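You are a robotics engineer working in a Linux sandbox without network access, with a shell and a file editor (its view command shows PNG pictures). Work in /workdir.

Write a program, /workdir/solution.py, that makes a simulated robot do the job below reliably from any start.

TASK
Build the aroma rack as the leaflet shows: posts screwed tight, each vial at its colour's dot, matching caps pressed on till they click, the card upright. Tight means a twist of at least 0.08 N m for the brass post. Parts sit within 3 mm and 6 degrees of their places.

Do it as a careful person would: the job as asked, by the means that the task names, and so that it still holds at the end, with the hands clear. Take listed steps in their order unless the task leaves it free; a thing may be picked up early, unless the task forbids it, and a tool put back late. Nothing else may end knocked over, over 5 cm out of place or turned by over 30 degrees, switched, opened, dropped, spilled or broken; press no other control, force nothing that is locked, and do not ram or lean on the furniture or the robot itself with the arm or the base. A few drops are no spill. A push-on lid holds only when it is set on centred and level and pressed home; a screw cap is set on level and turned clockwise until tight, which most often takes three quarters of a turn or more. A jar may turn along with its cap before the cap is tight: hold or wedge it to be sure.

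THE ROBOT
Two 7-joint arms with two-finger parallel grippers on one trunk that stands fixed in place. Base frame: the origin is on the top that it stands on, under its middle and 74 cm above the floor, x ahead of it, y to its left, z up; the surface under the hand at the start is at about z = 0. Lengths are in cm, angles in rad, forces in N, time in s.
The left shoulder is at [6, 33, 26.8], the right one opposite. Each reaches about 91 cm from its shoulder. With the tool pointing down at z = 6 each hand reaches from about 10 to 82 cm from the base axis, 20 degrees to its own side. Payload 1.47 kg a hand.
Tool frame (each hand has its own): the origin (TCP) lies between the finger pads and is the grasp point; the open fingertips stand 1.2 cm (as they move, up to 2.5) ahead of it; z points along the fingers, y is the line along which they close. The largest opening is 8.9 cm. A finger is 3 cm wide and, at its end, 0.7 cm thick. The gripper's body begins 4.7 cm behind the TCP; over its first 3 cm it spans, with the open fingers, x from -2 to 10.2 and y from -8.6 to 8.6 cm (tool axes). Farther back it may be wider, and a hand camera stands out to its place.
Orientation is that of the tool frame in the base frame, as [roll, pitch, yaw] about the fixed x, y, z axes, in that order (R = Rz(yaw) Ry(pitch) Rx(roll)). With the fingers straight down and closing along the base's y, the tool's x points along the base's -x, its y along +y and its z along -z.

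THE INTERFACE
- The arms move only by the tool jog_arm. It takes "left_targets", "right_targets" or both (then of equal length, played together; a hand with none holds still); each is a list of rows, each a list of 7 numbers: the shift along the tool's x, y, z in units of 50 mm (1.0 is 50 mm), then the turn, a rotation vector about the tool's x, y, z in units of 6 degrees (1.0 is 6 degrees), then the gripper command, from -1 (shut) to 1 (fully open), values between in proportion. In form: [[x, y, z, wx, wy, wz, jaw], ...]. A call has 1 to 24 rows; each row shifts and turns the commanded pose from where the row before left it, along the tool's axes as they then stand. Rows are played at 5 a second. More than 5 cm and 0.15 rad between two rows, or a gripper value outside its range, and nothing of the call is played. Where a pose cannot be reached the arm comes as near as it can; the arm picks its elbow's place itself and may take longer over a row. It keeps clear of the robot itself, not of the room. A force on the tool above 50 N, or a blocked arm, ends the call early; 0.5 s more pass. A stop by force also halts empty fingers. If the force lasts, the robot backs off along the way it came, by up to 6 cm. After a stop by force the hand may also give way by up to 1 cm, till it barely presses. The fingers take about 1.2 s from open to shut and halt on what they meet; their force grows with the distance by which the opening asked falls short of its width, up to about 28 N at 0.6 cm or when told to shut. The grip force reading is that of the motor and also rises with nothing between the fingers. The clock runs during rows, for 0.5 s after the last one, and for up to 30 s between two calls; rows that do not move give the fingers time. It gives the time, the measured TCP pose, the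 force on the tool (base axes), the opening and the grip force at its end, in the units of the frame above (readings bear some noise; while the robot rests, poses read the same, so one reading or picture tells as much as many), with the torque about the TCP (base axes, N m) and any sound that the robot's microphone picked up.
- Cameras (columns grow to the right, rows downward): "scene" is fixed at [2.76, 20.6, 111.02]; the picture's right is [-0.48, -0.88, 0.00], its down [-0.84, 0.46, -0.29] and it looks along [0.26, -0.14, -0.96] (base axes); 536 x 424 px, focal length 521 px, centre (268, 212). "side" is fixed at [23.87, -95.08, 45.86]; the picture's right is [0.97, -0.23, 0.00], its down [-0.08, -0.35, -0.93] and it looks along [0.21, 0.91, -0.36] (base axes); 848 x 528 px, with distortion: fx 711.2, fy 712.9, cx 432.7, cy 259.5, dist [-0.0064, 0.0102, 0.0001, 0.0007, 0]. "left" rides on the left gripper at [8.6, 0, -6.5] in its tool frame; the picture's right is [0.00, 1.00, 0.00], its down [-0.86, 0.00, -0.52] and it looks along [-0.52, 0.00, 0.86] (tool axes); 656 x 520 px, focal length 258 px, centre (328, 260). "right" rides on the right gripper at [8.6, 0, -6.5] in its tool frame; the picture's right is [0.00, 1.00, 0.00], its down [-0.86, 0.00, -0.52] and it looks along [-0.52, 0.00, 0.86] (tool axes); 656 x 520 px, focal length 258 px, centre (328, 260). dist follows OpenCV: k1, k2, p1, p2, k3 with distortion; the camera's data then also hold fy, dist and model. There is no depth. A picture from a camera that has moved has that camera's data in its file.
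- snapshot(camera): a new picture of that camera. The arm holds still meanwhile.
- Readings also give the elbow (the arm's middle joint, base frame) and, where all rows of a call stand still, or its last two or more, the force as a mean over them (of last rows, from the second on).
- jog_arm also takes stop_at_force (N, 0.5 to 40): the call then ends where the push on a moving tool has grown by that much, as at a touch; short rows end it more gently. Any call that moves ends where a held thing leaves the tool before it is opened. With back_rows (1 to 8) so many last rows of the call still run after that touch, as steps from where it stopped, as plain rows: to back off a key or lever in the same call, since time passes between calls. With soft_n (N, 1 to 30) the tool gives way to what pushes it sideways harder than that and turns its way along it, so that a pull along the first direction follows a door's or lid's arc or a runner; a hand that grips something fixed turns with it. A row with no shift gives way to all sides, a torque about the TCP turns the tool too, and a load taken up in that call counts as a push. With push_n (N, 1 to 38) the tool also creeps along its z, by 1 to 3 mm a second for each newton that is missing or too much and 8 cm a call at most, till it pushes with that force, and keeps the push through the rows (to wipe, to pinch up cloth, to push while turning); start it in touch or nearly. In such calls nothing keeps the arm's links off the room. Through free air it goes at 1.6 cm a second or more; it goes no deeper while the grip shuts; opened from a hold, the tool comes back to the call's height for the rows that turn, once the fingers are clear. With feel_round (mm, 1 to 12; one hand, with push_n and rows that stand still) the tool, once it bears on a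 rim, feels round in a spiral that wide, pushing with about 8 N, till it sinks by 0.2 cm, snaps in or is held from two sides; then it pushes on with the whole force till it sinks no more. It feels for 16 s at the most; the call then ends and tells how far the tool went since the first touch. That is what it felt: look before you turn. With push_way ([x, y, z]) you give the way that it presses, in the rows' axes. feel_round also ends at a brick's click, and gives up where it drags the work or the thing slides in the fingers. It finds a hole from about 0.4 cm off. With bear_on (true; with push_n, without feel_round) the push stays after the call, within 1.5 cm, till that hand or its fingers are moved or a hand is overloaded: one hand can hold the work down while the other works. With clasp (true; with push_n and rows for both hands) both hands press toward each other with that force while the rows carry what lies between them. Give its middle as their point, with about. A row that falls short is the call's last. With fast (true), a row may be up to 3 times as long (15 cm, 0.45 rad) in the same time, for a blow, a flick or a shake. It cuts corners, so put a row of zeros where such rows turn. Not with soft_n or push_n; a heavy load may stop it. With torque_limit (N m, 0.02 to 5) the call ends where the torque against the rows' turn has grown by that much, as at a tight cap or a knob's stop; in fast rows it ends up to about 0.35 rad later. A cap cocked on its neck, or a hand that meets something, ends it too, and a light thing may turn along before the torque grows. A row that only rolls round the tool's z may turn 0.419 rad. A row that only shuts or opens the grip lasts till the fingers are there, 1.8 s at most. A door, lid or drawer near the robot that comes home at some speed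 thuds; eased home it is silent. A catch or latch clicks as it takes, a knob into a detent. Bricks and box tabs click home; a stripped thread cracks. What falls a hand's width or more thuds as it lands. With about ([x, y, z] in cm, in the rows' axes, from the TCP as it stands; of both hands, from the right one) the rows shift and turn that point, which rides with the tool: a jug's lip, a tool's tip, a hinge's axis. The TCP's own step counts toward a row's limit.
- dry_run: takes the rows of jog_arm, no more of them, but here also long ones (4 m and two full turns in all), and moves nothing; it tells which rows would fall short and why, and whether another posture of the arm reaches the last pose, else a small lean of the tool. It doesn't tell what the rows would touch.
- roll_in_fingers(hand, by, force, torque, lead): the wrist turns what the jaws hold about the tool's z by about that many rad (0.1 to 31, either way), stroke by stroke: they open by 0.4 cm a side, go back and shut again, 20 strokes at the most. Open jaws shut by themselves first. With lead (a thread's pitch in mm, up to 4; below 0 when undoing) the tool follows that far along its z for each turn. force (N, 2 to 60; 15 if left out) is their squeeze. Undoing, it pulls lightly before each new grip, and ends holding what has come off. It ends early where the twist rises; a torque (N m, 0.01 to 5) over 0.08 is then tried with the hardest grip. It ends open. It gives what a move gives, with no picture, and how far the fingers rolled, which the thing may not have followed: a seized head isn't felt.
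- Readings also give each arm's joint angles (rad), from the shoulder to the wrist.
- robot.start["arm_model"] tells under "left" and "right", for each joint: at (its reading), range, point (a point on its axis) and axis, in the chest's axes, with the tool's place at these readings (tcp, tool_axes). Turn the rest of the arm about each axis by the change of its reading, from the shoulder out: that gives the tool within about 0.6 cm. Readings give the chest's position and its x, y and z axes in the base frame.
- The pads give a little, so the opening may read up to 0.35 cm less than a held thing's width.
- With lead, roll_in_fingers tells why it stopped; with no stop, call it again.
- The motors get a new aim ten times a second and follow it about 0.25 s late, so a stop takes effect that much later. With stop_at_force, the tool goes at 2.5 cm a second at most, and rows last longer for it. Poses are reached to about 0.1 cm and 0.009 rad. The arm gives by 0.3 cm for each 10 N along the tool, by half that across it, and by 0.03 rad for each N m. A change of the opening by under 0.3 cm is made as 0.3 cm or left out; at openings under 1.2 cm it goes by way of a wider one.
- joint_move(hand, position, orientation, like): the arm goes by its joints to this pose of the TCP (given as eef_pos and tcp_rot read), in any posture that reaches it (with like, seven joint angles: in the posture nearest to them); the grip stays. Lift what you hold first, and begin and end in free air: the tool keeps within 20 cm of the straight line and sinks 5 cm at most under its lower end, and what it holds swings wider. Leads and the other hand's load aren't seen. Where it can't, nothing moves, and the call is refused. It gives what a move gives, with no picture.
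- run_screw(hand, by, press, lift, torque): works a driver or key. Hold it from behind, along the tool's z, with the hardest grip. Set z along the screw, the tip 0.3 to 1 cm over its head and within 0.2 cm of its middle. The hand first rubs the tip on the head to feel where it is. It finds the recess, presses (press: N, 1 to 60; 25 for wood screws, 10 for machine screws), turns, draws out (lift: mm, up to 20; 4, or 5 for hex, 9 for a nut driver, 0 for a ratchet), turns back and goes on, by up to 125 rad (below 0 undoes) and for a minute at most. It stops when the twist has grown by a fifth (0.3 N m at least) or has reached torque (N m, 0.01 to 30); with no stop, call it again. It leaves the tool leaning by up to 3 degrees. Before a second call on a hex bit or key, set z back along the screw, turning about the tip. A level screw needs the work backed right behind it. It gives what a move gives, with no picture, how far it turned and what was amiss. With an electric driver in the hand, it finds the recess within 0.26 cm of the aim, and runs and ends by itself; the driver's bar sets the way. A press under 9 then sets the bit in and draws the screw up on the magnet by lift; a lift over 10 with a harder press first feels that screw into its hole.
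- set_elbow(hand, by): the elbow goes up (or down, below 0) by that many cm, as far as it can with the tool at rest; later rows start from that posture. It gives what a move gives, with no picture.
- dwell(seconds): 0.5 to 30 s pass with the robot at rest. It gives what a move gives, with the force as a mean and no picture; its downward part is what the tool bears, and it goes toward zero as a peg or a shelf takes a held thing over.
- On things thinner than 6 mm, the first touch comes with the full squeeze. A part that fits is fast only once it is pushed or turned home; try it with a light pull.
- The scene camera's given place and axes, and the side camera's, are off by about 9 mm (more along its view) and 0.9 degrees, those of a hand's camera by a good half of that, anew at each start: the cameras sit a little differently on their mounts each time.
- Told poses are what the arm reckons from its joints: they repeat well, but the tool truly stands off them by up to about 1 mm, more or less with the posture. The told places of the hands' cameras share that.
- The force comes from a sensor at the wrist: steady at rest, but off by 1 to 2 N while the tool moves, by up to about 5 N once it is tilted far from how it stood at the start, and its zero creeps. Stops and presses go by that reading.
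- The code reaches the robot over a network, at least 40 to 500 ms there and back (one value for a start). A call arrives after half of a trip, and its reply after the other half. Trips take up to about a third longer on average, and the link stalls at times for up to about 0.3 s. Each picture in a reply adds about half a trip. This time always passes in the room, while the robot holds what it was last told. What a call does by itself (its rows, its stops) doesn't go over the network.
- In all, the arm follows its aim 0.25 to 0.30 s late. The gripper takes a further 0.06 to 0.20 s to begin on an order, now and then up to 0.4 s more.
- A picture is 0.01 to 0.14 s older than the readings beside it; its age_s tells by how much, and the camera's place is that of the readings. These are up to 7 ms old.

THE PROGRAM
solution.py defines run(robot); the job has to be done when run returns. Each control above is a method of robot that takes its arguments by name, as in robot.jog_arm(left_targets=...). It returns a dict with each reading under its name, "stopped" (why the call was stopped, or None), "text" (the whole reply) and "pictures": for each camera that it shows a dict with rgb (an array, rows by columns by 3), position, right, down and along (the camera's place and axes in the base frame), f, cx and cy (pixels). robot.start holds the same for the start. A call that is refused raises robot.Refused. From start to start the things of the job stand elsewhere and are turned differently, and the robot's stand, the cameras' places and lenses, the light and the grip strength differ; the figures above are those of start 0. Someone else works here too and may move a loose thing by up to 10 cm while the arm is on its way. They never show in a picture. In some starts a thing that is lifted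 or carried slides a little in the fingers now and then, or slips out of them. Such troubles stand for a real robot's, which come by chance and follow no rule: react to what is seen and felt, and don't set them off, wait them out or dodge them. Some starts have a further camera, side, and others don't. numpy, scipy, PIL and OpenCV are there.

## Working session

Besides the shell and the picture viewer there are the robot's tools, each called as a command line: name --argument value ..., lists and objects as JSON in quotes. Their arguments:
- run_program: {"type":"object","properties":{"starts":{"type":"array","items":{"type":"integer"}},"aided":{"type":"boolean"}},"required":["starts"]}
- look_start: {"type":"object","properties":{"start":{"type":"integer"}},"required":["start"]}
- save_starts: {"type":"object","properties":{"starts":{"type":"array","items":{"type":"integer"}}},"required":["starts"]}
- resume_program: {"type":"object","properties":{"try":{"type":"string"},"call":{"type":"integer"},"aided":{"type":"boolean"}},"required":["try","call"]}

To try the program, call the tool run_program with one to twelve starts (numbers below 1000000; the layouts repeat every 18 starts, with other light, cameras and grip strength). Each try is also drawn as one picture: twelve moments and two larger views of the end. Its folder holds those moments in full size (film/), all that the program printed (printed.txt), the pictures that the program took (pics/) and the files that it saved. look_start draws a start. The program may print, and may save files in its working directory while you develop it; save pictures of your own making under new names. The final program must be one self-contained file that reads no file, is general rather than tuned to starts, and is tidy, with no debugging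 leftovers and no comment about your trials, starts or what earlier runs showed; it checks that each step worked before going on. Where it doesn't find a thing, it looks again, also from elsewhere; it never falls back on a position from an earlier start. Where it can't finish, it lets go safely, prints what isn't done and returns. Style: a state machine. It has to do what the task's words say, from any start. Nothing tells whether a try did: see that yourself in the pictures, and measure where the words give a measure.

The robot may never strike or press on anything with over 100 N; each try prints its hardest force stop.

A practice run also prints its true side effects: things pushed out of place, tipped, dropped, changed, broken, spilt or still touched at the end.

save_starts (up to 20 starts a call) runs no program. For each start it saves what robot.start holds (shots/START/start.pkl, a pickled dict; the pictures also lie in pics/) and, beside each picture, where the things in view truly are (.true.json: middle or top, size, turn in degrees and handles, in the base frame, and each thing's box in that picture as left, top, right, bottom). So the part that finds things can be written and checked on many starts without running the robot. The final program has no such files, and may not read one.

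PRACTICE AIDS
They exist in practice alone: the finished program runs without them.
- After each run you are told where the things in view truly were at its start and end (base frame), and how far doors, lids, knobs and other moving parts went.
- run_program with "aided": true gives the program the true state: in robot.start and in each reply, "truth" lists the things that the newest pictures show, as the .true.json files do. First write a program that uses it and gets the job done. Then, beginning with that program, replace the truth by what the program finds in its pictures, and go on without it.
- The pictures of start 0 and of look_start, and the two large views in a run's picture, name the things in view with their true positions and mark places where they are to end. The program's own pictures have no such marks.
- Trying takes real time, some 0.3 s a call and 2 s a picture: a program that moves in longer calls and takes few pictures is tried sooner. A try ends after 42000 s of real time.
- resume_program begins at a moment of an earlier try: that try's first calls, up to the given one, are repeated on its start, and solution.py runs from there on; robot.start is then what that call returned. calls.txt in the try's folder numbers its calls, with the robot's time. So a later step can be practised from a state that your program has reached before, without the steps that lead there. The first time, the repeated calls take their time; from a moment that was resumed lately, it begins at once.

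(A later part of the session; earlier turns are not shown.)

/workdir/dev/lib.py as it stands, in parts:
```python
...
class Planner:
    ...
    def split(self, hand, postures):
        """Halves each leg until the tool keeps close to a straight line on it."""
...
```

run_program --starts '[450,452,454,456,458,460,462,464,466,467]'

```text
start 450: the program ran to its end; ended at 1042 s after 511 calls; force stops 0; side effects: none; picture: runs/045_start450/film.png
truly, at the start (base frame, cm): aroma rack base middle [22.7, 6.3, 2.6], turned 86.0 degrees; holed rail middle [43.6, 14.7, 1.4], turned 56.0 degrees; cherry vial middle [32.0, 32.9, 5.8], turned -91.0 degrees; lemon vial middle [29.2, 39.9, 5.8], turned -91.0 degrees; mint vial middle [39.0, 32.7, 5.8], turned -91.0 degrees; violet vial middle [22.2, 40.1, 5.8], turned -91.0 degrees; pepper vial middle [36.2, 39.8, 5.8], turned -91.0 degrees; key card middle [43.0, -20.3, 5.4], turned -91.0 degrees; brass post middle [19.1, 32.6, 1.7], turned 119.0 degrees; brass post middle [23.6, -17.0, 3.7], turned -91.0 degrees; red vial cap middle [26.2, -29.2, 1.8], turned 84.0 degrees; yellow vial cap middle [31.0, -19.2, 1.8], turned 133.0 degrees; green vial cap middle [35.4, -26.7, 1.8], turned -6.0 degrees; purple vial cap middle [40.0, -14.9, 1.8], turned 88.0 degrees; black vial cap middle [23.0, -22.4, 1.8], turned 154.0 degrees; beige work board middle [34.1, 7.8, 1.6], turned -91.0 degrees
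truly, at the end (base frame, cm): aroma rack base middle [22.9, 8.5, 2.6], turned 89.0 degrees; holed rail middle [22.6, 4.4, 7.8], turned 89.0 degrees; cherry vial middle [22.4, -4.3, 7.0], turned -61.0 degrees; lemon vial middle [22.5, 0.1, 7.0], turned 3.0 degrees; mint vial middle [22.5, 4.4, 7.0], turned 72.0 degrees; violet vial middle [22.6, 8.8, 7.0], turned 132.0 degrees; pepper vial middle [22.8, 13.3, 7.0], turned 13.0 degrees; key card middle [22.9, 22.8, 7.6], turned 89.0 degrees; brass post middle [22.3, -8.1, 5.9], turned 52.0 degrees; brass post middle [22.8, 17.1, 5.9], turned -158.0 degrees; red vial cap middle [22.4, -4.3, 11.6], turned 128.0 degrees; yellow vial cap middle [22.5, 0.1, 11.6], turned 163.0 degrees; green vial cap middle [22.5, 4.4, 11.6], turned 107.0 degrees; purple vial cap middle [22.6, 8.8, 11.6], turned 56.0 degrees; black vial cap middle [22.8, 13.3, 11.6], turned 103.0 degrees
The aroma rack is built.

start 452: the program ran to its end; ended at 1130 s after 602 calls; force stops 0; side effects: none; picture: runs/045_start452/film.png
truly, at the start (base frame, cm): aroma rack base middle [20.4, 2.2, 2.6], turned -90.0 degrees; holed rail middle [42.2, -9.0, 1.4], turned 178.0 degrees; cherry vial middle [28.2, 27.2, 5.8], turned -90.0 degrees; lemon vial middle [25.2, 34.2, 5.8], turned -90.0 degrees; mint vial middle [35.2, 27.2, 5.8], turned -90.0 degrees; violet vial middle [18.2, 34.2, 5.8], turned -90.0 degrees; pepper vial middle [32.2, 34.2, 5.8], turned -90.0 degrees; key card middle [40.2, -25.8, 5.4], turned -90.0 degrees; brass post middle [12.4, 23.0, 0.8], turned -87.0 degrees; brass post middle [16.3, -24.1, 1.7], turned -144.0 degrees; red vial cap middle [25.2, -29.8, 1.8], turned -90.0 degrees; yellow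 vial cap middle [27.6, -24.3, 1.8], turned 103.0 degrees; green vial cap middle [37.0, -27.5, 1.8], turned -33.0 degrees; purple vial cap middle [34.7, -22.8, 1.8], turned -90.0 degrees; black vial cap middle [23.3, -34.0, 1.8], turned 88.0 degrees; beige work board middle [30.7, 2.2, 1.6], turned -90.0 degrees
truly, at the end (base frame, cm): aroma rack base middle [20.3, 1.9, 2.6], turned -90.0 degrees; holed rail middle [20.7, 5.8, 7.8], turned -90.0 degrees; cherry vial middle [20.6, 14.7, 7.0], turned -30.0 degrees; lemon vial middle [20.7, 10.3, 7.0], turned -45.0 degrees; mint vial middle [20.7, 5.9, 7.0], turned 15.0 degrees; violet vial middle [20.6, 1.5, 7.0], turned 14.0 degrees; pepper vial middle [20.7, -2.9, 7.0], turned 1.0 degrees; key card middle [20.6, -12.4, 7.6], turned -90.0 degrees; brass post middle [20.7, -6.7, 5.9], turned 84.0 degrees; brass post middle [20.6, 18.5, 5.9], turned 137.0 degrees; red vial cap middle [20.6, 14.7, 11.6], turned -15.0 degrees; yellow vial cap middle [20.7, 10.3, 11.6], turned 73.0 degrees; green vial cap middle [20.7, 5.9, 11.6], turned 15.0 degrees; purple vial cap middle [20.6, 1.5, 11.6], turned -105.0 degrees; black vial cap middle [20.7, -2.9, 11.6], turned -86.0 degrees
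The aroma rack is built.

start 454: the program ran to its end; ended at 4256 s after 2105 calls; force stops 0; side effects: none; picture: runs/045_start454/film.png
truly, at the start (base frame, cm): aroma rack base middle [18.9, -3.2, 2.6], turned -89.0 degrees; holed rail middle [35.4, 5.8, 1.4], turned -107.0 degrees; cherry vial middle [31.8, 22.6, 5.8], turned -89.0 degrees; lemon vial middle [28.7, 29.6, 5.8], turned -89.0 degrees; mint vial middle [38.8, 22.8, 5.8], turned -89.0 degrees; violet vial middle [21.7, 29.4, 5.8], turned -89.0 degrees; pepper vial middle [35.7, 29.7, 5.8], turned -89.0 degrees; key card middle [44.8, -30.1, 5.4], turned -89.0 degrees; brass post middle [19.8, 19.3, 1.7], turned -130.0 degrees; brass post middle [23.2, -29.2, 1.7], turned -53.0 degrees; red vial cap middle [28.9, -37.9, 1.8], turned 83.0 degrees; yellow vial cap middle [31.9, -20.6, 1.8], turned -105.0 degrees; green vial cap middle [41.4, -33.5, 1.8], turned -13.0 degrees; purple vial cap middle [39.3, -27.2, 1.8], turned -89.0 degrees; black vial cap middle [22.9, -34.5, 1.8], turned -89.0 degrees; beige work board middle [34.8, -2.3, 1.6], turned -89.0 degrees
truly, at the end (base frame, cm): aroma rack base middle [23.8, -2.7, 2.6], turned -89.0 degrees; holed rail middle [23.9, 5.6, 3.6], turned 92.0 degrees; cherry vial middle [23.8, 10.0, 7.0], turned -9.0 degrees; lemon vial middle [24.0, 5.6, 7.0], turned 123.0 degrees; mint vial middle [24.1, 1.2, 7.0], turned -88.0 degrees; violet vial middle [24.1, -3.1, 7.0], turned 77.0 degrees; pepper vial middle [35.7, 29.7, 5.8], turned -95.0 degrees; key card middle [44.8, -30.1, 5.4], turned -89.0 degrees; brass post middle [24.2, -11.3, 5.9], turned 59.0 degrees; brass post middle [23.9, 13.9, 5.9], turned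 -165.0 degrees; red vial cap middle [28.9, -37.9, 1.8], turned 83.0 degrees; yellow vial cap middle [32.0, -20.6, 1.8], turned -105.0 degrees; green vial cap middle [41.4, -33.5, 1.8], turned -13.0 degrees; purple vial cap middle [39.3, -27.2, 1.8], turned -89.0 degrees; black vial cap middle [22.9, -34.5, 1.8], turned -89.0 degrees
Not done (the base could not be fitted): black vial, red cap, yellow cap, green cap, purple cap, black cap, card.

start 456: the program ran to its end; ended at 1055 s after 520 calls; force stops 0; side effects: none; picture: runs/045_start456/film.png
truly, at the start (base frame, cm): aroma rack base middle [12.0, -1.0, 2.4], turned -92.0 degrees; holed rail middle [45.8, -5.0, 1.3], turned -160.0 degrees; cherry vial middle [26.8, 18.1, 5.8], turned -89.0 degrees; lemon vial middle [23.6, 25.1, 5.8], turned -89.0 degrees; mint vial middle [33.8, 18.3, 5.8], turned -89.0 degrees; violet vial middle [16.6, 25.0, 5.8], turned -89.0 degrees; pepper vial middle [30.6, 25.2, 5.8], turned -89.0 degrees; key card middle [39.7, -34.6, 5.4], turned -89.0 degrees; brass post middle [19.3, 18.0, 3.7], turned -89.0 degrees; brass post middle [22.6, -33.9, 1.7], turned 136.0 degrees; red vial cap middle [25.2, -43.6, 1.8], turned -53.0 degrees; yellow vial cap middle [26.1, -25.9, 1.8], turned 0.0 degrees; green vial cap middle [33.6, -41.6, 1.8], turned 127.0 degrees; purple vial cap middle [34.1, -31.7, 1.8], turned -89.0 degrees; black vial cap middle [-5.0, -32.4, 0.9], turned -50.0 degrees; beige work board middle [29.7, -6.8, 1.6], turned -89.0 degrees
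truly, at the end (base frame, cm): aroma rack base middle [25.6, -5.0, 2.6], turned -109.0 degrees; holed rail middle [27.2, -1.4, 7.8], turned -109.0 degrees; cherry vial middle [30.0, 7.1, 7.0], turned 58.0 degrees; lemon vial middle [28.6, 2.9, 7.0], turned 132.0 degrees; mint vial middle [27.1, -1.2, 7.0], turned 106.0 degrees; violet vial middle [25.7, -5.4, 7.0], turned 29.0 degrees; pepper vial middle [24.3, -9.6, 7.0], turned -89.0 degrees; key card middle [21.3, -18.6, 7.6], turned -108.0 degrees; brass post middle [23.1, -13.2, 5.9], turned 34.0 degrees; brass post middle [31.2, 10.6, 5.9], turned -52.0 degrees; red vial cap middle [30.0, 7.1, 11.6], turned -178.0 degrees; yellow vial cap middle [28.6, 2.9, 11.6], turned -95.0 degrees; green vial cap middle [27.1, -1.2, 11.6], turned -56.0 degrees; purple vial cap middle [25.7, -5.4, 11.6], turned 148.0 degrees; black vial cap middle [24.3, -9.6, 11.6], turned -174.0 degrees
The aroma rack is built.

start 458: the program ran to its end; ended at 1166 s after 608 calls; force stops 0; side effects: none; picture: runs/045_start458/film.png
truly, at the start (base frame, cm): aroma rack base middle [15.5, 3.7, 2.6], turned 104.0 degrees; holed rail middle [32.9, -4.9, 1.4], turned -77.0 degrees; cherry vial middle [28.2, 27.2, 5.8], turned -90.0 degrees; lemon vial middle [25.2, 34.2, 5.8], turned -90.0 degrees; mint vial middle [35.2, 27.2, 5.8], turned -90.0 degrees; violet vial middle [18.2, 34.2, 5.8], turned -90.0 degrees; pepper vial middle [32.2, 34.2, 5.8], turned -90.0 degrees; key card middle [40.2, -25.8, 5.4], turned -90.0 degrees; brass post middle [18.0, 28.5, 1.7], turned 113.0 degrees; brass post middle [9.6, -23.5, 0.8], turned 3.0 degrees; red vial cap middle [23.1, -33.2, 1.8], turned 174.0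 degrees; yellow vial cap middle [26.9, -26.3, 1.8], turned 47.0 degrees; green vial cap middle [32.2, -29.8, 1.8], turned -90.0 degrees; purple vial cap middle [34.7, -22.8, 1.8], turned -90.0 degrees; black vial cap middle [17.2, -28.6, 1.8], turned 1.0 degrees; beige work board middle [30.7, 2.2, 1.6], turned -90.0 degrees
truly, at the end (base frame, cm): aroma rack base middle [19.6, 2.4, 2.6], turned 90.0 degrees; holed rail middle [19.3, -1.7, 7.8], turned -90.0 degrees; cherry vial middle [19.3, -10.4, 7.0], turned -60.0 degrees; lemon vial middle [19.2, -6.0, 7.0], turned -149.0 degrees; mint vial middle [19.3, -1.6, 7.0], turned -105.0 degrees; violet vial middle [19.2, 2.8, 7.0], turned -167.0 degrees; pepper vial middle [19.3, 7.2, 7.0], turned 73.0 degrees; key card middle [19.3, 16.7, 7.6], turned 90.0 degrees; brass post middle [19.2, -14.2, 5.9], turned 30.0 degrees; brass post middle [19.3, 11.0, 5.9], turned 126.0 degrees; red vial cap middle [19.3, -10.4, 11.6], turned -111.0 degrees; yellow vial cap middle [19.2, -6.0, 11.6], turned 167.0 degrees; green vial cap middle [19.3, -1.6, 11.6], turned -135.0 degrees; purple vial cap middle [19.2, 2.8, 11.6], turned 165.0 degrees; black vial cap middle [19.3, 7.2, 11.6], turned -88.0 degrees
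The aroma rack is built.

start 460: the program ran to its end; ended at 1296 s after 605 calls; force stops 0; side effects: none; picture: runs/045_start460/film.png
truly, at the start (base frame, cm): aroma rack base middle [20.4, 2.2, 2.6], turned -90.0 degrees; holed rail middle [43.8, 3.5, 1.4], turned -128.0 degrees; cherry vial middle [28.2, 27.2, 5.8], turned -90.0 degrees; lemon vial middle [25.2, 34.2, 5.8], turned -90.0 degrees; mint vial middle [35.2, 27.2, 5.8], turned -90.0 degrees; violet vial middle [18.2, 34.2, 5.8], turned -90.0 degrees; pepper vial middle [32.2, 34.2, 5.8], turned -90.0 degrees; key card middle [40.2, -25.8, 5.4], turned -90.0 degrees; brass post middle [19.9, 23.8, 1.7], turned 144.0 degrees; brass post middle [18.0, -25.4, 1.7], turned -98.0 degrees; red vial cap middle [22.9, -31.4, 1.8], turned 132.0 degrees; yellow vial cap middle [28.0, -20.2, 1.8], turned -29.0 degrees; green vial cap middle [34.8, -31.8, 1.8], turned 132.0 degrees; purple vial cap middle [30.5, -25.2, 1.8], turned 90.0 degrees; black vial cap middle [18.2, -29.8, 1.8], turned -90.0 degrees; beige work board middle [30.7, 2.2, 1.6], turned -90.0 degrees
truly, at the end (base frame, cm): aroma rack base middle [26.6, 2.3, 2.6], turned -110.0 degrees; holed rail middle [28.4, 6.0, 7.8], turned -110.0 degrees; cherry vial middle [31.2, 14.3, 7.0], turned -126.0 degrees; lemon vial middle [29.8, 10.1, 7.0], turned 125.0 degrees; mint vial middle [28.3, 6.0, 7.0], turned -169.0 degrees; violet vial middle [26.8, 1.9, 7.0], turned -5.0 degrees; pepper vial middle [25.4, -2.3, 7.0], turned -125.0 degrees; key card middle [22.0, -11.2, 7.6], turned -110.0 degrees; brass post middle [32.6, 17.8, 5.9], turned -32.0 degrees; brass post middle [24.0, -5.9, 5.9], turned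 61.0 degrees; red vial cap middle [31.2, 14.3, 11.6], turned -23.0 degrees; yellow vial cap middle [29.8, 10.1, 11.6], turned 25.0 degrees; green vial cap middle [28.3, 6.0, 11.6], turned 98.0 degrees; purple vial cap middle [26.8, 1.9, 11.6], turned -35.0 degrees; black vial cap middle [25.4, -2.3, 11.6], turned -125.0 degrees
The aroma rack is built.

start 462: the program ran to its end; ended at 1467 s after 629 calls; force stops 0; side effects: none; picture: runs/045_start462/film.png
truly, at the start (base frame, cm): aroma rack base middle [19.5, -6.9, 2.6], turned -90.0 degrees; holed rail middle [38.2, -13.7, 1.4], turned 110.0 degrees; cherry vial middle [27.3, 18.1, 5.8], turned -90.0 degrees; lemon vial middle [24.3, 25.1, 5.8], turned -90.0 degrees; mint vial middle [34.3, 18.2, 5.8], turned -90.0 degrees; violet vial middle [17.3, 25.1, 5.8], turned -90.0 degrees; pepper vial middle [31.3, 25.1, 5.8], turned -90.0 degrees; key card middle [39.4, -34.8, 5.4], turned -90.0 degrees; brass post middle [9.8, 13.9, 0.8], turned 61.0 degrees; brass post middle [19.2, -35.0, 1.7], turned -34.0 degrees; red vial cap middle [24.8, -41.5, 1.8], turned -176.0 degrees; yellow vial cap middle [27.1, -23.0, 1.8], turned -81.0 degrees; green vial cap middle [34.7, -40.1, 1.8], turned -2.0 degrees; purple vial cap middle [34.8, -34.5, 1.8], turned 9.0 degrees; black vial cap middle [17.4, -38.9, 1.8], turned -90.0 degrees; aroma rack leaflet middle [57.7, -44.0, 13.3], turned -89.0 degrees
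truly, at the end (base frame, cm): aroma rack base middle [19.3, -7.0, 2.6], turned -90.0 degrees; holed rail middle [19.7, -2.9, 7.8], turned 90.0 degrees; cherry vial middle [19.6, 5.9, 7.0], turned 14.0 degrees; lemon vial middle [19.7, 1.4, 7.0], turned -105.0 degrees; mint vial middle [19.6, -3.0, 7.0], turned -87.0 degrees; violet vial middle [19.7, -7.3, 7.0], turned 30.0 degrees; pepper vial middle [19.7, -11.7, 7.0], turned -108.0 degrees; key card middle [19.7, -21.3, 7.6], turned -90.0 degrees; brass post middle [19.6, -15.6, 5.9], turned -41.0 degrees; brass post middle [19.7, 9.6, 5.9], turned 7.0 degrees; red vial cap middle [19.6, 5.9, 11.6], turned -26.0 degrees; yellow vial cap middle [19.7, 1.4, 11.6], turned -6.0 degrees; green vial cap middle [19.6, -3.0, 11.6], turned 49.0 degrees; purple vial cap middle [19.7, -7.3, 11.6], turned 69.0 degrees; black vial cap middle [19.7, -11.7, 11.6], turned 117.0 degrees
The aroma rack is built.

start 464: the program ran to its end; ended at 1536 s after 681 calls; force stops 0; side effects: none; picture: runs/045_start464/film.png
truly, at the start (base frame, cm): aroma rack base middle [19.3, 1.1, 2.6], turned -90.0 degrees; holed rail middle [34.1, 0.0, 1.4], turned 75.0 degrees; cherry vial middle [27.0, 26.1, 5.8], turned -90.0 degrees; lemon vial middle [24.0, 33.1, 5.8], turned -90.0 degrees; mint vial middle [34.0, 26.1, 5.8], turned -90.0 degrees; violet vial middle [17.0, 33.1, 5.8], turned -90.0 degrees; pepper vial middle [31.0, 33.1, 5.8], turned -90.0 degrees; key card middle [39.2, -26.9, 5.4], turned -90.0 degrees; brass post middle [11.3, 23.4, 1.1], turned -180.0 degrees; brass post middle [16.9, -23.2, 1.7], turned 51.0 degrees; red vial cap middle [22.2, -34.0, 1.8], turned 1.0 degrees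; yellow vial cap middle [26.7, -21.5, 1.8], turned 62.0 degrees; green vial cap middle [35.6, -34.4, 1.8], turned -47.0 degrees; purple vial cap middle [35.0, -24.2, 1.8], turned -173.0 degrees; black vial cap middle [18.5, -29.2, 1.8], turned 46.0 degrees; aroma rack leaflet middle [57.4, -36.4, 13.3], turned -89.0 degrees
truly, at the end (base frame, cm): aroma rack base middle [19.2, 0.9, 2.6], turned -90.0 degrees; holed rail middle [19.6, 4.8, 7.8], turned -90.0 degrees; cherry vial middle [19.5, 13.7, 7.0], turned 0.0 degrees; lemon vial middle [19.6, 9.3, 7.0], turned -136.0 degrees; mint vial middle [19.5, 5.0, 7.0], turned -134.0 degrees; violet vial middle [19.6, 0.5, 7.0], turned -45.0 degrees; pepper vial middle [19.5, -3.9, 7.0], turned -156.0 degrees; key card middle [19.6, -13.4, 7.6], turned -90.0 degrees; brass post middle [19.6, -7.7, 5.9], turned 49.0 degrees; brass post middle [19.5, 17.5, 5.9], turned -146.0 degrees; red vial cap middle [19.5, 13.7, 11.6], turned 167.0 degrees; yellow vial cap middle [19.6, 9.3, 11.6], turned 17.0 degrees; green vial cap middle [19.5, 5.0, 11.6], turned 58.0 degrees; purple vial cap middle [19.6, 0.5, 11.6], turned 82.0 degrees; black vial cap middle [19.5, -3.9, 11.6], turned 121.0 degrees
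The aroma rack is built.

start 466: the program ran to its end; ended at 1140 s after 582 calls; force stops 0; side effects: none; picture: runs/045_start466/film.png
truly, at the start (base frame, cm): aroma rack base middle [13.9, 4.6, 1.7], turned -89.0 degrees; holed rail middle [44.7, 11.9, 1.4], turned -80.0 degrees; cherry vial middle [33.2, 32.2, 5.8], turned -90.0 degrees; lemon vial middle [30.2, 39.2, 5.8], turned -90.0 degrees; mint vial middle [40.2, 32.2, 5.8], turned -90.0 degrees; violet vial middle [23.2, 39.2, 5.8], turned -90.0 degrees; pepper vial middle [37.2, 39.2, 5.8], turned -90.0 degrees; key card middle [45.2, -20.8, 5.4], turned -90.0 degrees; brass post middle [22.0, 32.0, 1.7], turned 145.0 degrees; brass post middle [27.8, -16.6, 1.7], turned -164.0 degrees; red vial cap middle [30.2, -24.8, 1.8], turned -90.0 degrees; yellow vial cap middle [35.8, -18.5, 1.8], turned 153.0 degrees; green vial cap middle [38.8, -25.6, 1.8], turned 7.0 degrees; purple vial cap middle [41.2, -15.5, 1.8], turned -21.0 degrees; black vial cap middle [25.5, -23.2, 1.8], turned -165.0 degrees; beige work board middle [35.7, 7.2, 1.6], turned -90.0 degrees
truly, at the end (base frame, cm): aroma rack base middle [31.7, 7.2, 2.6], turned -71.0 degrees; holed rail middle [30.7, 11.1, 7.8], turned 109.0 degrees; cherry vial middle [27.8, 19.4, 7.0], turned -53.0 degrees; lemon vial middle [29.3, 15.3, 7.0], turned -129.0 degrees; mint vial middle [30.7, 11.2, 7.0], turned -86.0 degrees; violet vial middle [32.1, 7.0, 7.0], turned 64.0 degrees; pepper vial middle [33.5, 2.8, 7.0], turned -160.0 degrees; key card middle [36.7, -6.1, 7.6], turned -71.0 degrees; brass post middle [26.5, 23.0, 5.9], turned 15.0 degrees; brass post middle [34.8, -0.8, 5.9], turned -8.0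 degrees; red vial cap middle [27.8, 19.4, 11.6], turned 108.0 degrees; yellow vial cap middle [29.3, 15.3, 11.6], turned -157.0 degrees; green vial cap middle [30.7, 11.2, 11.6], turned 11.0 degrees; purple vial cap middle [32.1, 7.0, 11.6], turned -32.0 degrees; black vial cap middle [33.5, 2.8, 11.6], turned -146.0 degrees
The aroma rack is built.

start 467: the program ran to its end; ended at 1090 s after 545 calls; force stops 0; side effects: none; picture: runs/045_start467/film.png
truly, at the start (base frame, cm): aroma rack base middle [20.4, 2.2, 2.6], turned -90.0 degrees; holed rail middle [44.2, 1.6, 1.4], turned -39.0 degrees; cherry vial middle [28.2, 27.2, 5.8], turned -90.0 degrees; lemon vial middle [25.2, 34.2, 5.8], turned -90.0 degrees; mint vial middle [35.2, 27.2, 5.8], turned -90.0 degrees; violet vial middle [18.2, 34.2, 5.8], turned -90.0 degrees; pepper vial middle [32.2, 34.2, 5.8], turned -90.0 degrees; key card middle [40.2, -25.8, 5.4], turned -90.0 degrees; brass post middle [12.5, 24.3, 1.1], turned -81.0 degrees; brass post middle [16.6, -22.5, 1.7], turned 164.0 degrees; red vial cap middle [24.0, -34.4, 1.8], turned -35.0 degrees; yellow vial cap middle [28.6, -26.0, 1.8], turned -164.0 degrees; green vial cap middle [30.4, -31.5, 1.8], turned 13.0 degrees; purple vial cap middle [34.2, -27.1, 1.8], turned 90.0 degrees; black vial cap middle [17.7, -31.1, 1.8], turned 38.0 degrees; beige work board middle [30.7, 2.2, 1.6], turned -90.0 degrees
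truly, at the end (base frame, cm): aroma rack base middle [20.5, 2.1, 2.6], turned -90.0 degrees; holed rail middle [20.8, 6.2, 7.8], turned -90.0 degrees; cherry vial middle [20.8, 14.9, 7.0], turned 15.0 degrees; lemon vial middle [20.8, 10.5, 7.0], turned 150.0 degrees; mint vial middle [20.7, 6.0, 7.0], turned -106.0 degrees; violet vial middle [20.8, 1.7, 7.0], turned -31.0 degrees; pepper vial middle [20.7, -2.7, 7.0], turned -169.0 degrees; key card middle [20.8, -12.2, 7.6], turned -90.0 degrees; brass post middle [20.8, 18.7, 5.9], turned -58.0 degrees; brass post middle [20.8, -6.5, 5.9], turned 46.0 degrees; red vial cap middle [20.8, 14.9, 11.6], turned 145.0 degrees; yellow vial cap middle [20.8, 10.5, 11.6], turned -164.0 degrees; green vial cap middle [20.7, 6.1, 11.6], turned -61.0 degrees; purple vial cap middle [20.8, 1.7, 11.6], turned -76.0 degrees; black vial cap middle [20.7, -2.7, 11.6], turned 21.0 degrees
The aroma rack is built.
```

View /workdir/runs/045_start454/film.png

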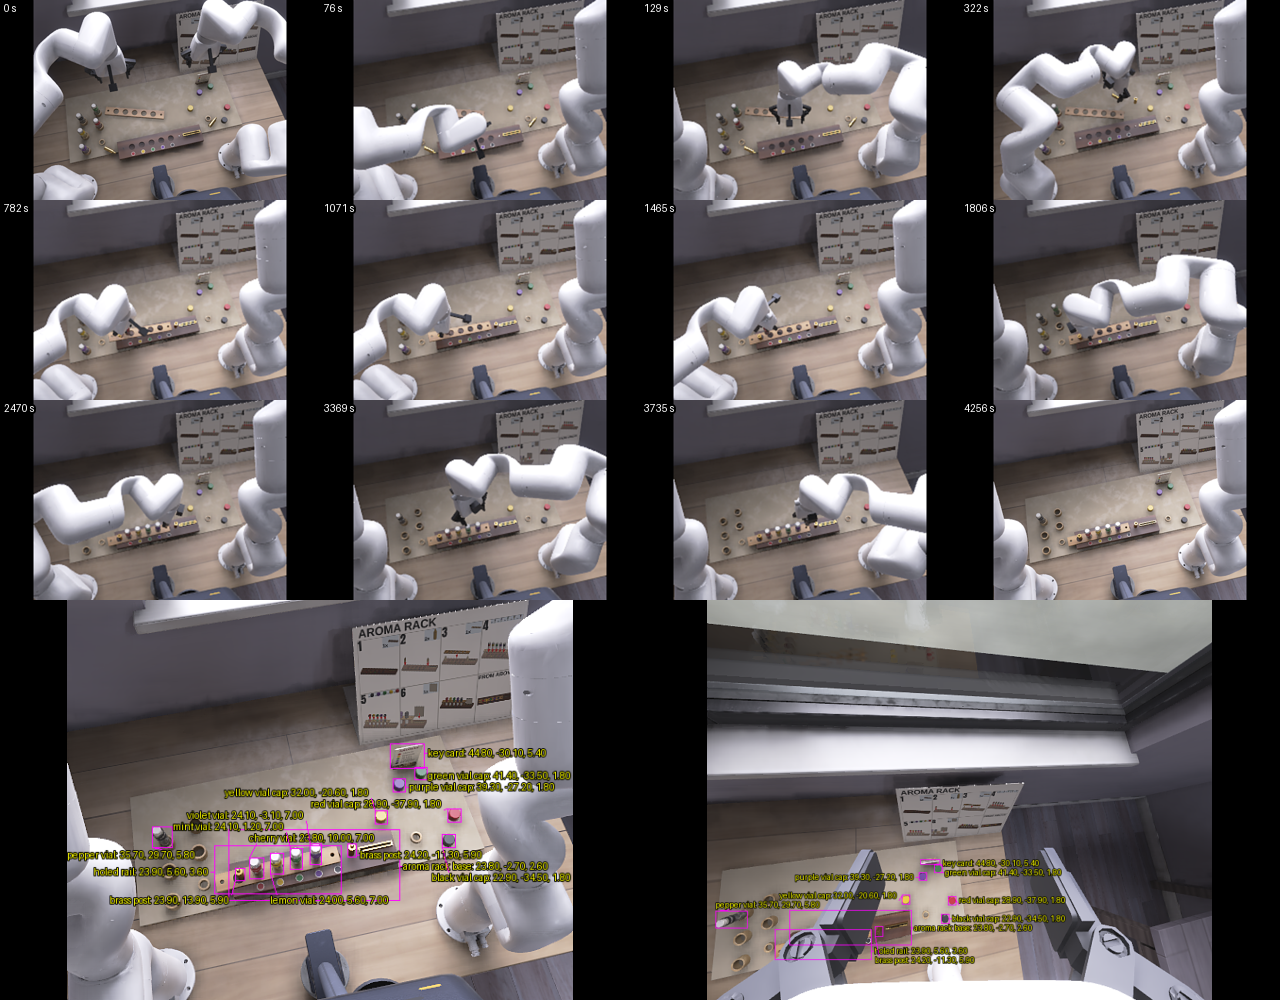

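```bash
cd /workdir; md5sum solution.py data/final_045.py; ls runs/045_start454; ls runs/045_start454/pics | wc -l; ls runs/045_start454/pics | head -8; cat runs/045_start454/printed.txt; grep -n roll_in runs/045_start454/calls.txt; head -3 runs/045_start454/calls.txt
```

```text
2aa83c60bb4b53f1fe3d5aa88c741d90  solution.py
2aa83c60bb4b53f1fe3d5aa88c741d90  data/final_045.py
calls.txt
film
film.png
pics
printed.txt
solution.py
1150
000_left.json
000_left.png
000_right.json
000_right.png
000_scene.json
000_scene.png
000_side.json
000_side.png
Not done (the base could not be fitted): black vial, red cap, yellow cap, green cap, purple cap, black cap, card.
207:207 457.0 s roll_in_fingers
208:208 491.6 s roll_in_fingers
233:233 595.4 s roll_in_fingers
234:234 630.8 s roll_in_fingers
1 3.8 s joint_move
2 7.4 s joint_move
3 8.6 s jog_arm
```

```bash
cd /workdir; sed -n 235,330p runs/045_start454/calls.txt | awk '{printf "%s:%s:%s  ", $1,$2,substr($4,1,5)} END{print ""}'; ls runs/045_start454/pics | sed -n 140,200p | grep png | tr '\n' ' '; cat dev/last.py
```

```text
235:632.4:jog_a  236:636.6:jog_a  237:638.5:jog_a  238:638.7:snaps  239:641.2:joint  240:644.2:joint  241:646.6:joint  242:648.7:joint  243:650.7:jog_a  244:651.0:snaps  245:653.2:jog_a  246:659.2:jog_a  247:659.4:snaps  248:660.9:jog_a  249:662.7:jog_a  250:662.9:snaps  251:664.7:jog_a  252:667.2:jog_a  253:667.4:snaps  254:671.4:joint  255:672.7:dwell  256:672.9:snaps  257:677.3:jog_a  258:677.5:snaps  259:682.3:jog_a  260:682.5:snaps  261:683.9:jog_a  262:686.7:jog_a  263:688.4:jog_a  264:690.4:jog_a  265:690.6:snaps  266:692.9:joint  267:694.7:jog_a  268:694.9:snaps  269:698.0:jog_a  270:704.0:jog_a  271:704.2:snaps  272:706.2:jog_a  273:706.5:snaps  274:708.3:jog_a  275:710.7:jog_a  276:710.9:snaps  277:713.2:joint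  278:714.5:dwell  279:714.8:snaps  280:716.9:jog_a  281:717.2:snaps  282:718.6:jog_a  283:720.6:jog_a  284:720.9:snaps  285:722.7:jog_a  286:723.9:jog_a  287:725.9:jog_a  288:726.1:snaps  289:727.9:jog_a  290:729.1:jog_a  291:731.1:jog_a  292:731.4:snaps  293:733.2:jog_a  294:734.4:jog_a  295:736.4:jog_a  296:736.6:snaps  297:738.4:jog_a  298:739.6:jog_a  299:741.7:jog_a  300:741.9:snaps  301:743.7:jog_a  302:744.9:jog_a  303:746.9:jog_a  304:747.2:snaps  305:749.0:jog_a  306:750.2:jog_a  307:752.2:jog_a  308:752.4:snaps  309:754.2:jog_a  310:755.4:jog_a  311:757.5:jog_a  312:757.7:snaps  313:759.3:jog_a  314:760.5:jog_a  315:762.5:jog_a  316:762.8:snaps  317:764.6:jog_a  318:765.8:jog_a  319:767.8:jog_a  320:768.1:snaps  321:769.9:jog_a  322:771.1:jog_a  323:773.2:jog_a  324:773.4:snaps  325:775.2:jog_a  326:776.4:jog_a  327:778.5:jog_a  328:778.7:snaps  329:780.3:jog_a  330:781.5:jog_a  
1140_right.png 1145_right.png 1148_right.png 1151_right.png 1154_right.png 1157_right.png 115_left.png 1161_right.png 1163_right.png 1168_right.png 1171_right.png 1174_right.png 1176_right.png 1179_right.png 1182_right.png 1184_right.png 1187_right.png 1191_right.png 1195_right.png 1199_right.png 119_left.png 1203_right.png 1207_right.png 1211_right.png 1215_right.png 121_left.png 1220_right.png 1224_right.png 1228_right.png 1232_right.png 1236_right.png import cv2,glob,numpy as np,sys
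d=glob.glob('/workdir/runs/'+sys.argv[1]+'*')[0]
f=sorted(glob.glob(d+'/pics/*.png'),key=lambda x:int(x.split('/')[-1].split('_')[0])); f=[x for x in f if not x.split('/')[-1].startswith('000')]
idx=[int(a) for a in sys.argv[2:]]
ims=[cv2.imread(f[i-1 if i>0 else i]) for i in idx]
for im,i in zip(ims,idx): cv2.putText(im,str(i),(5,20),0,0.7,(0,0,255),2)
n=2 if len(ims) in (2,4) else 3 if len(ims)>1 else 1
while len(ims)%n: ims.append(ims[0]*0)
cv2.imwrite('/workdir/v/a.png',np.vstack([np.hstack(ims[i:i+n]) for i in range(0,len(ims),n)]))
```

```bash
cd /workdir; cat > dev/bycall.py <<'E'
import cv2,glob,numpy as np,sys
d=glob.glob('/workdir/runs/'+sys.argv[1]+'*')[0]
ims=[]
for a in sys.argv[2:]:
    im=cv2.imread(glob.glob(d+'/pics/%03d_*.png'%int(a))[0]); cv2.putText(im,a,(5,20),0,0.7,(0,0,255),2); ims.append(im)
n=2 if len(ims) in (2,4) else 3 if len(ims)>1 else 1
while len(ims)%n: ims.append(ims[0]*0)
cv2.imwrite('/workdir/v/a.png',np.vstack([np.hstack(ims[i:i+n]) for i in range(0,len(ims),n)]))
E
python dev/bycall.py 045_start454 244 247 253 258 260 265
```

```text
Traceback (most recent call last):
  File "/workdir/dev/bycall.py", line 5, in <module>
    im=cv2.imread(glob.glob(d+'/pics/%03d_*.png'%int(a))[0]); cv2.putText(im,a,(5,20),0,0.7,(0,0,255),2); ims.append(im)
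                  ~~~~~~~~~~~~~~~~~~~~~~~~~~~~~~~~~~~~~~^^^
IndexError: list index out of range
```

View /workdir/v/a.png

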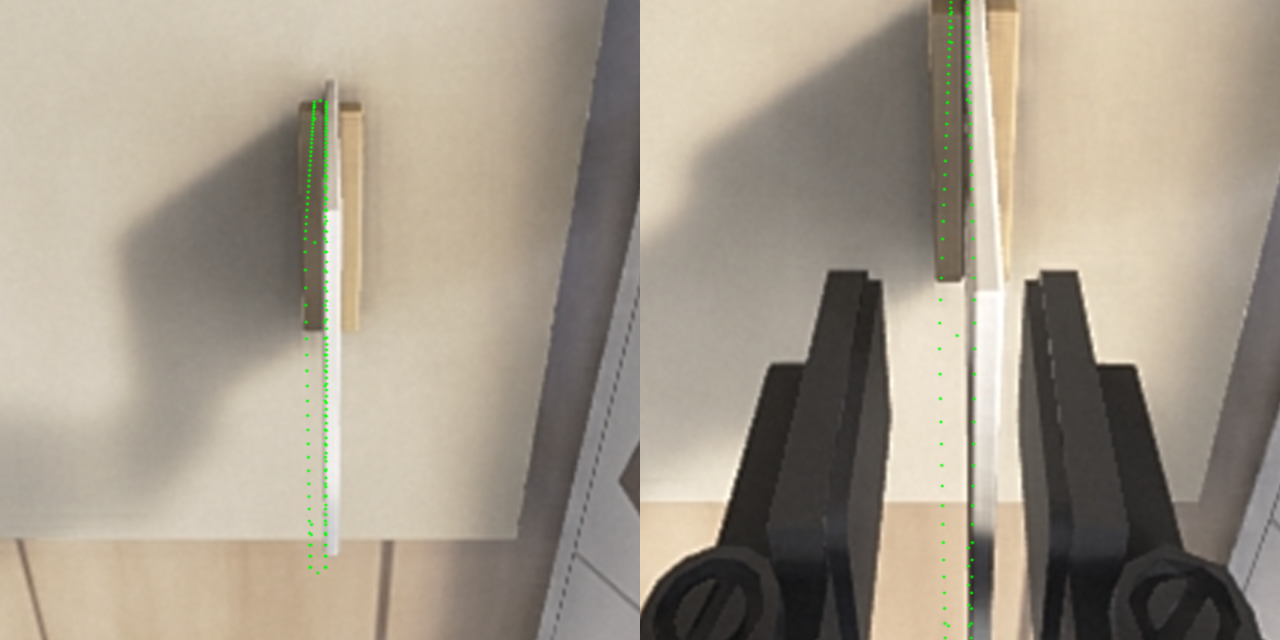

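```bash
cd /workdir; cat > dev/bycall.py <<'E'
import cv2,glob,numpy as np,sys
d=glob.glob('/workdir/runs/'+sys.argv[1]+'*')[0]
f=sorted(glob.glob(d+'/pics/*.png'),key=lambda x:int(x.split('/')[-1].split('_')[0])); f=[x for x in f if not x.split('/')[-1].startswith('000')]
snaps=[int(l.split()[0]) for l in open(d+'/calls.txt') if 'snapshot' in l]
ims=[]
for a in sys.argv[2:]:
    im=cv2.imread(f[snaps.index(int(a))]); cv2.putText(im,a,(5,20),0,0.7,(0,0,255),2); ims.append(im)
n=2 if len(ims) in (2,4) else 3 if len(ims)>1 else 1
while len(ims)%n: ims.append(ims[0]*0)
cv2.imwrite('/workdir/v/a.png',np.vstack([np.hstack(ims[i:i+n]) for i in range(0,len(ims),n)])); print(len(f),len(snaps))
E
python dev/bycall.py 045_start454 244 247 253 258 260 265
```

```text
571 571
```

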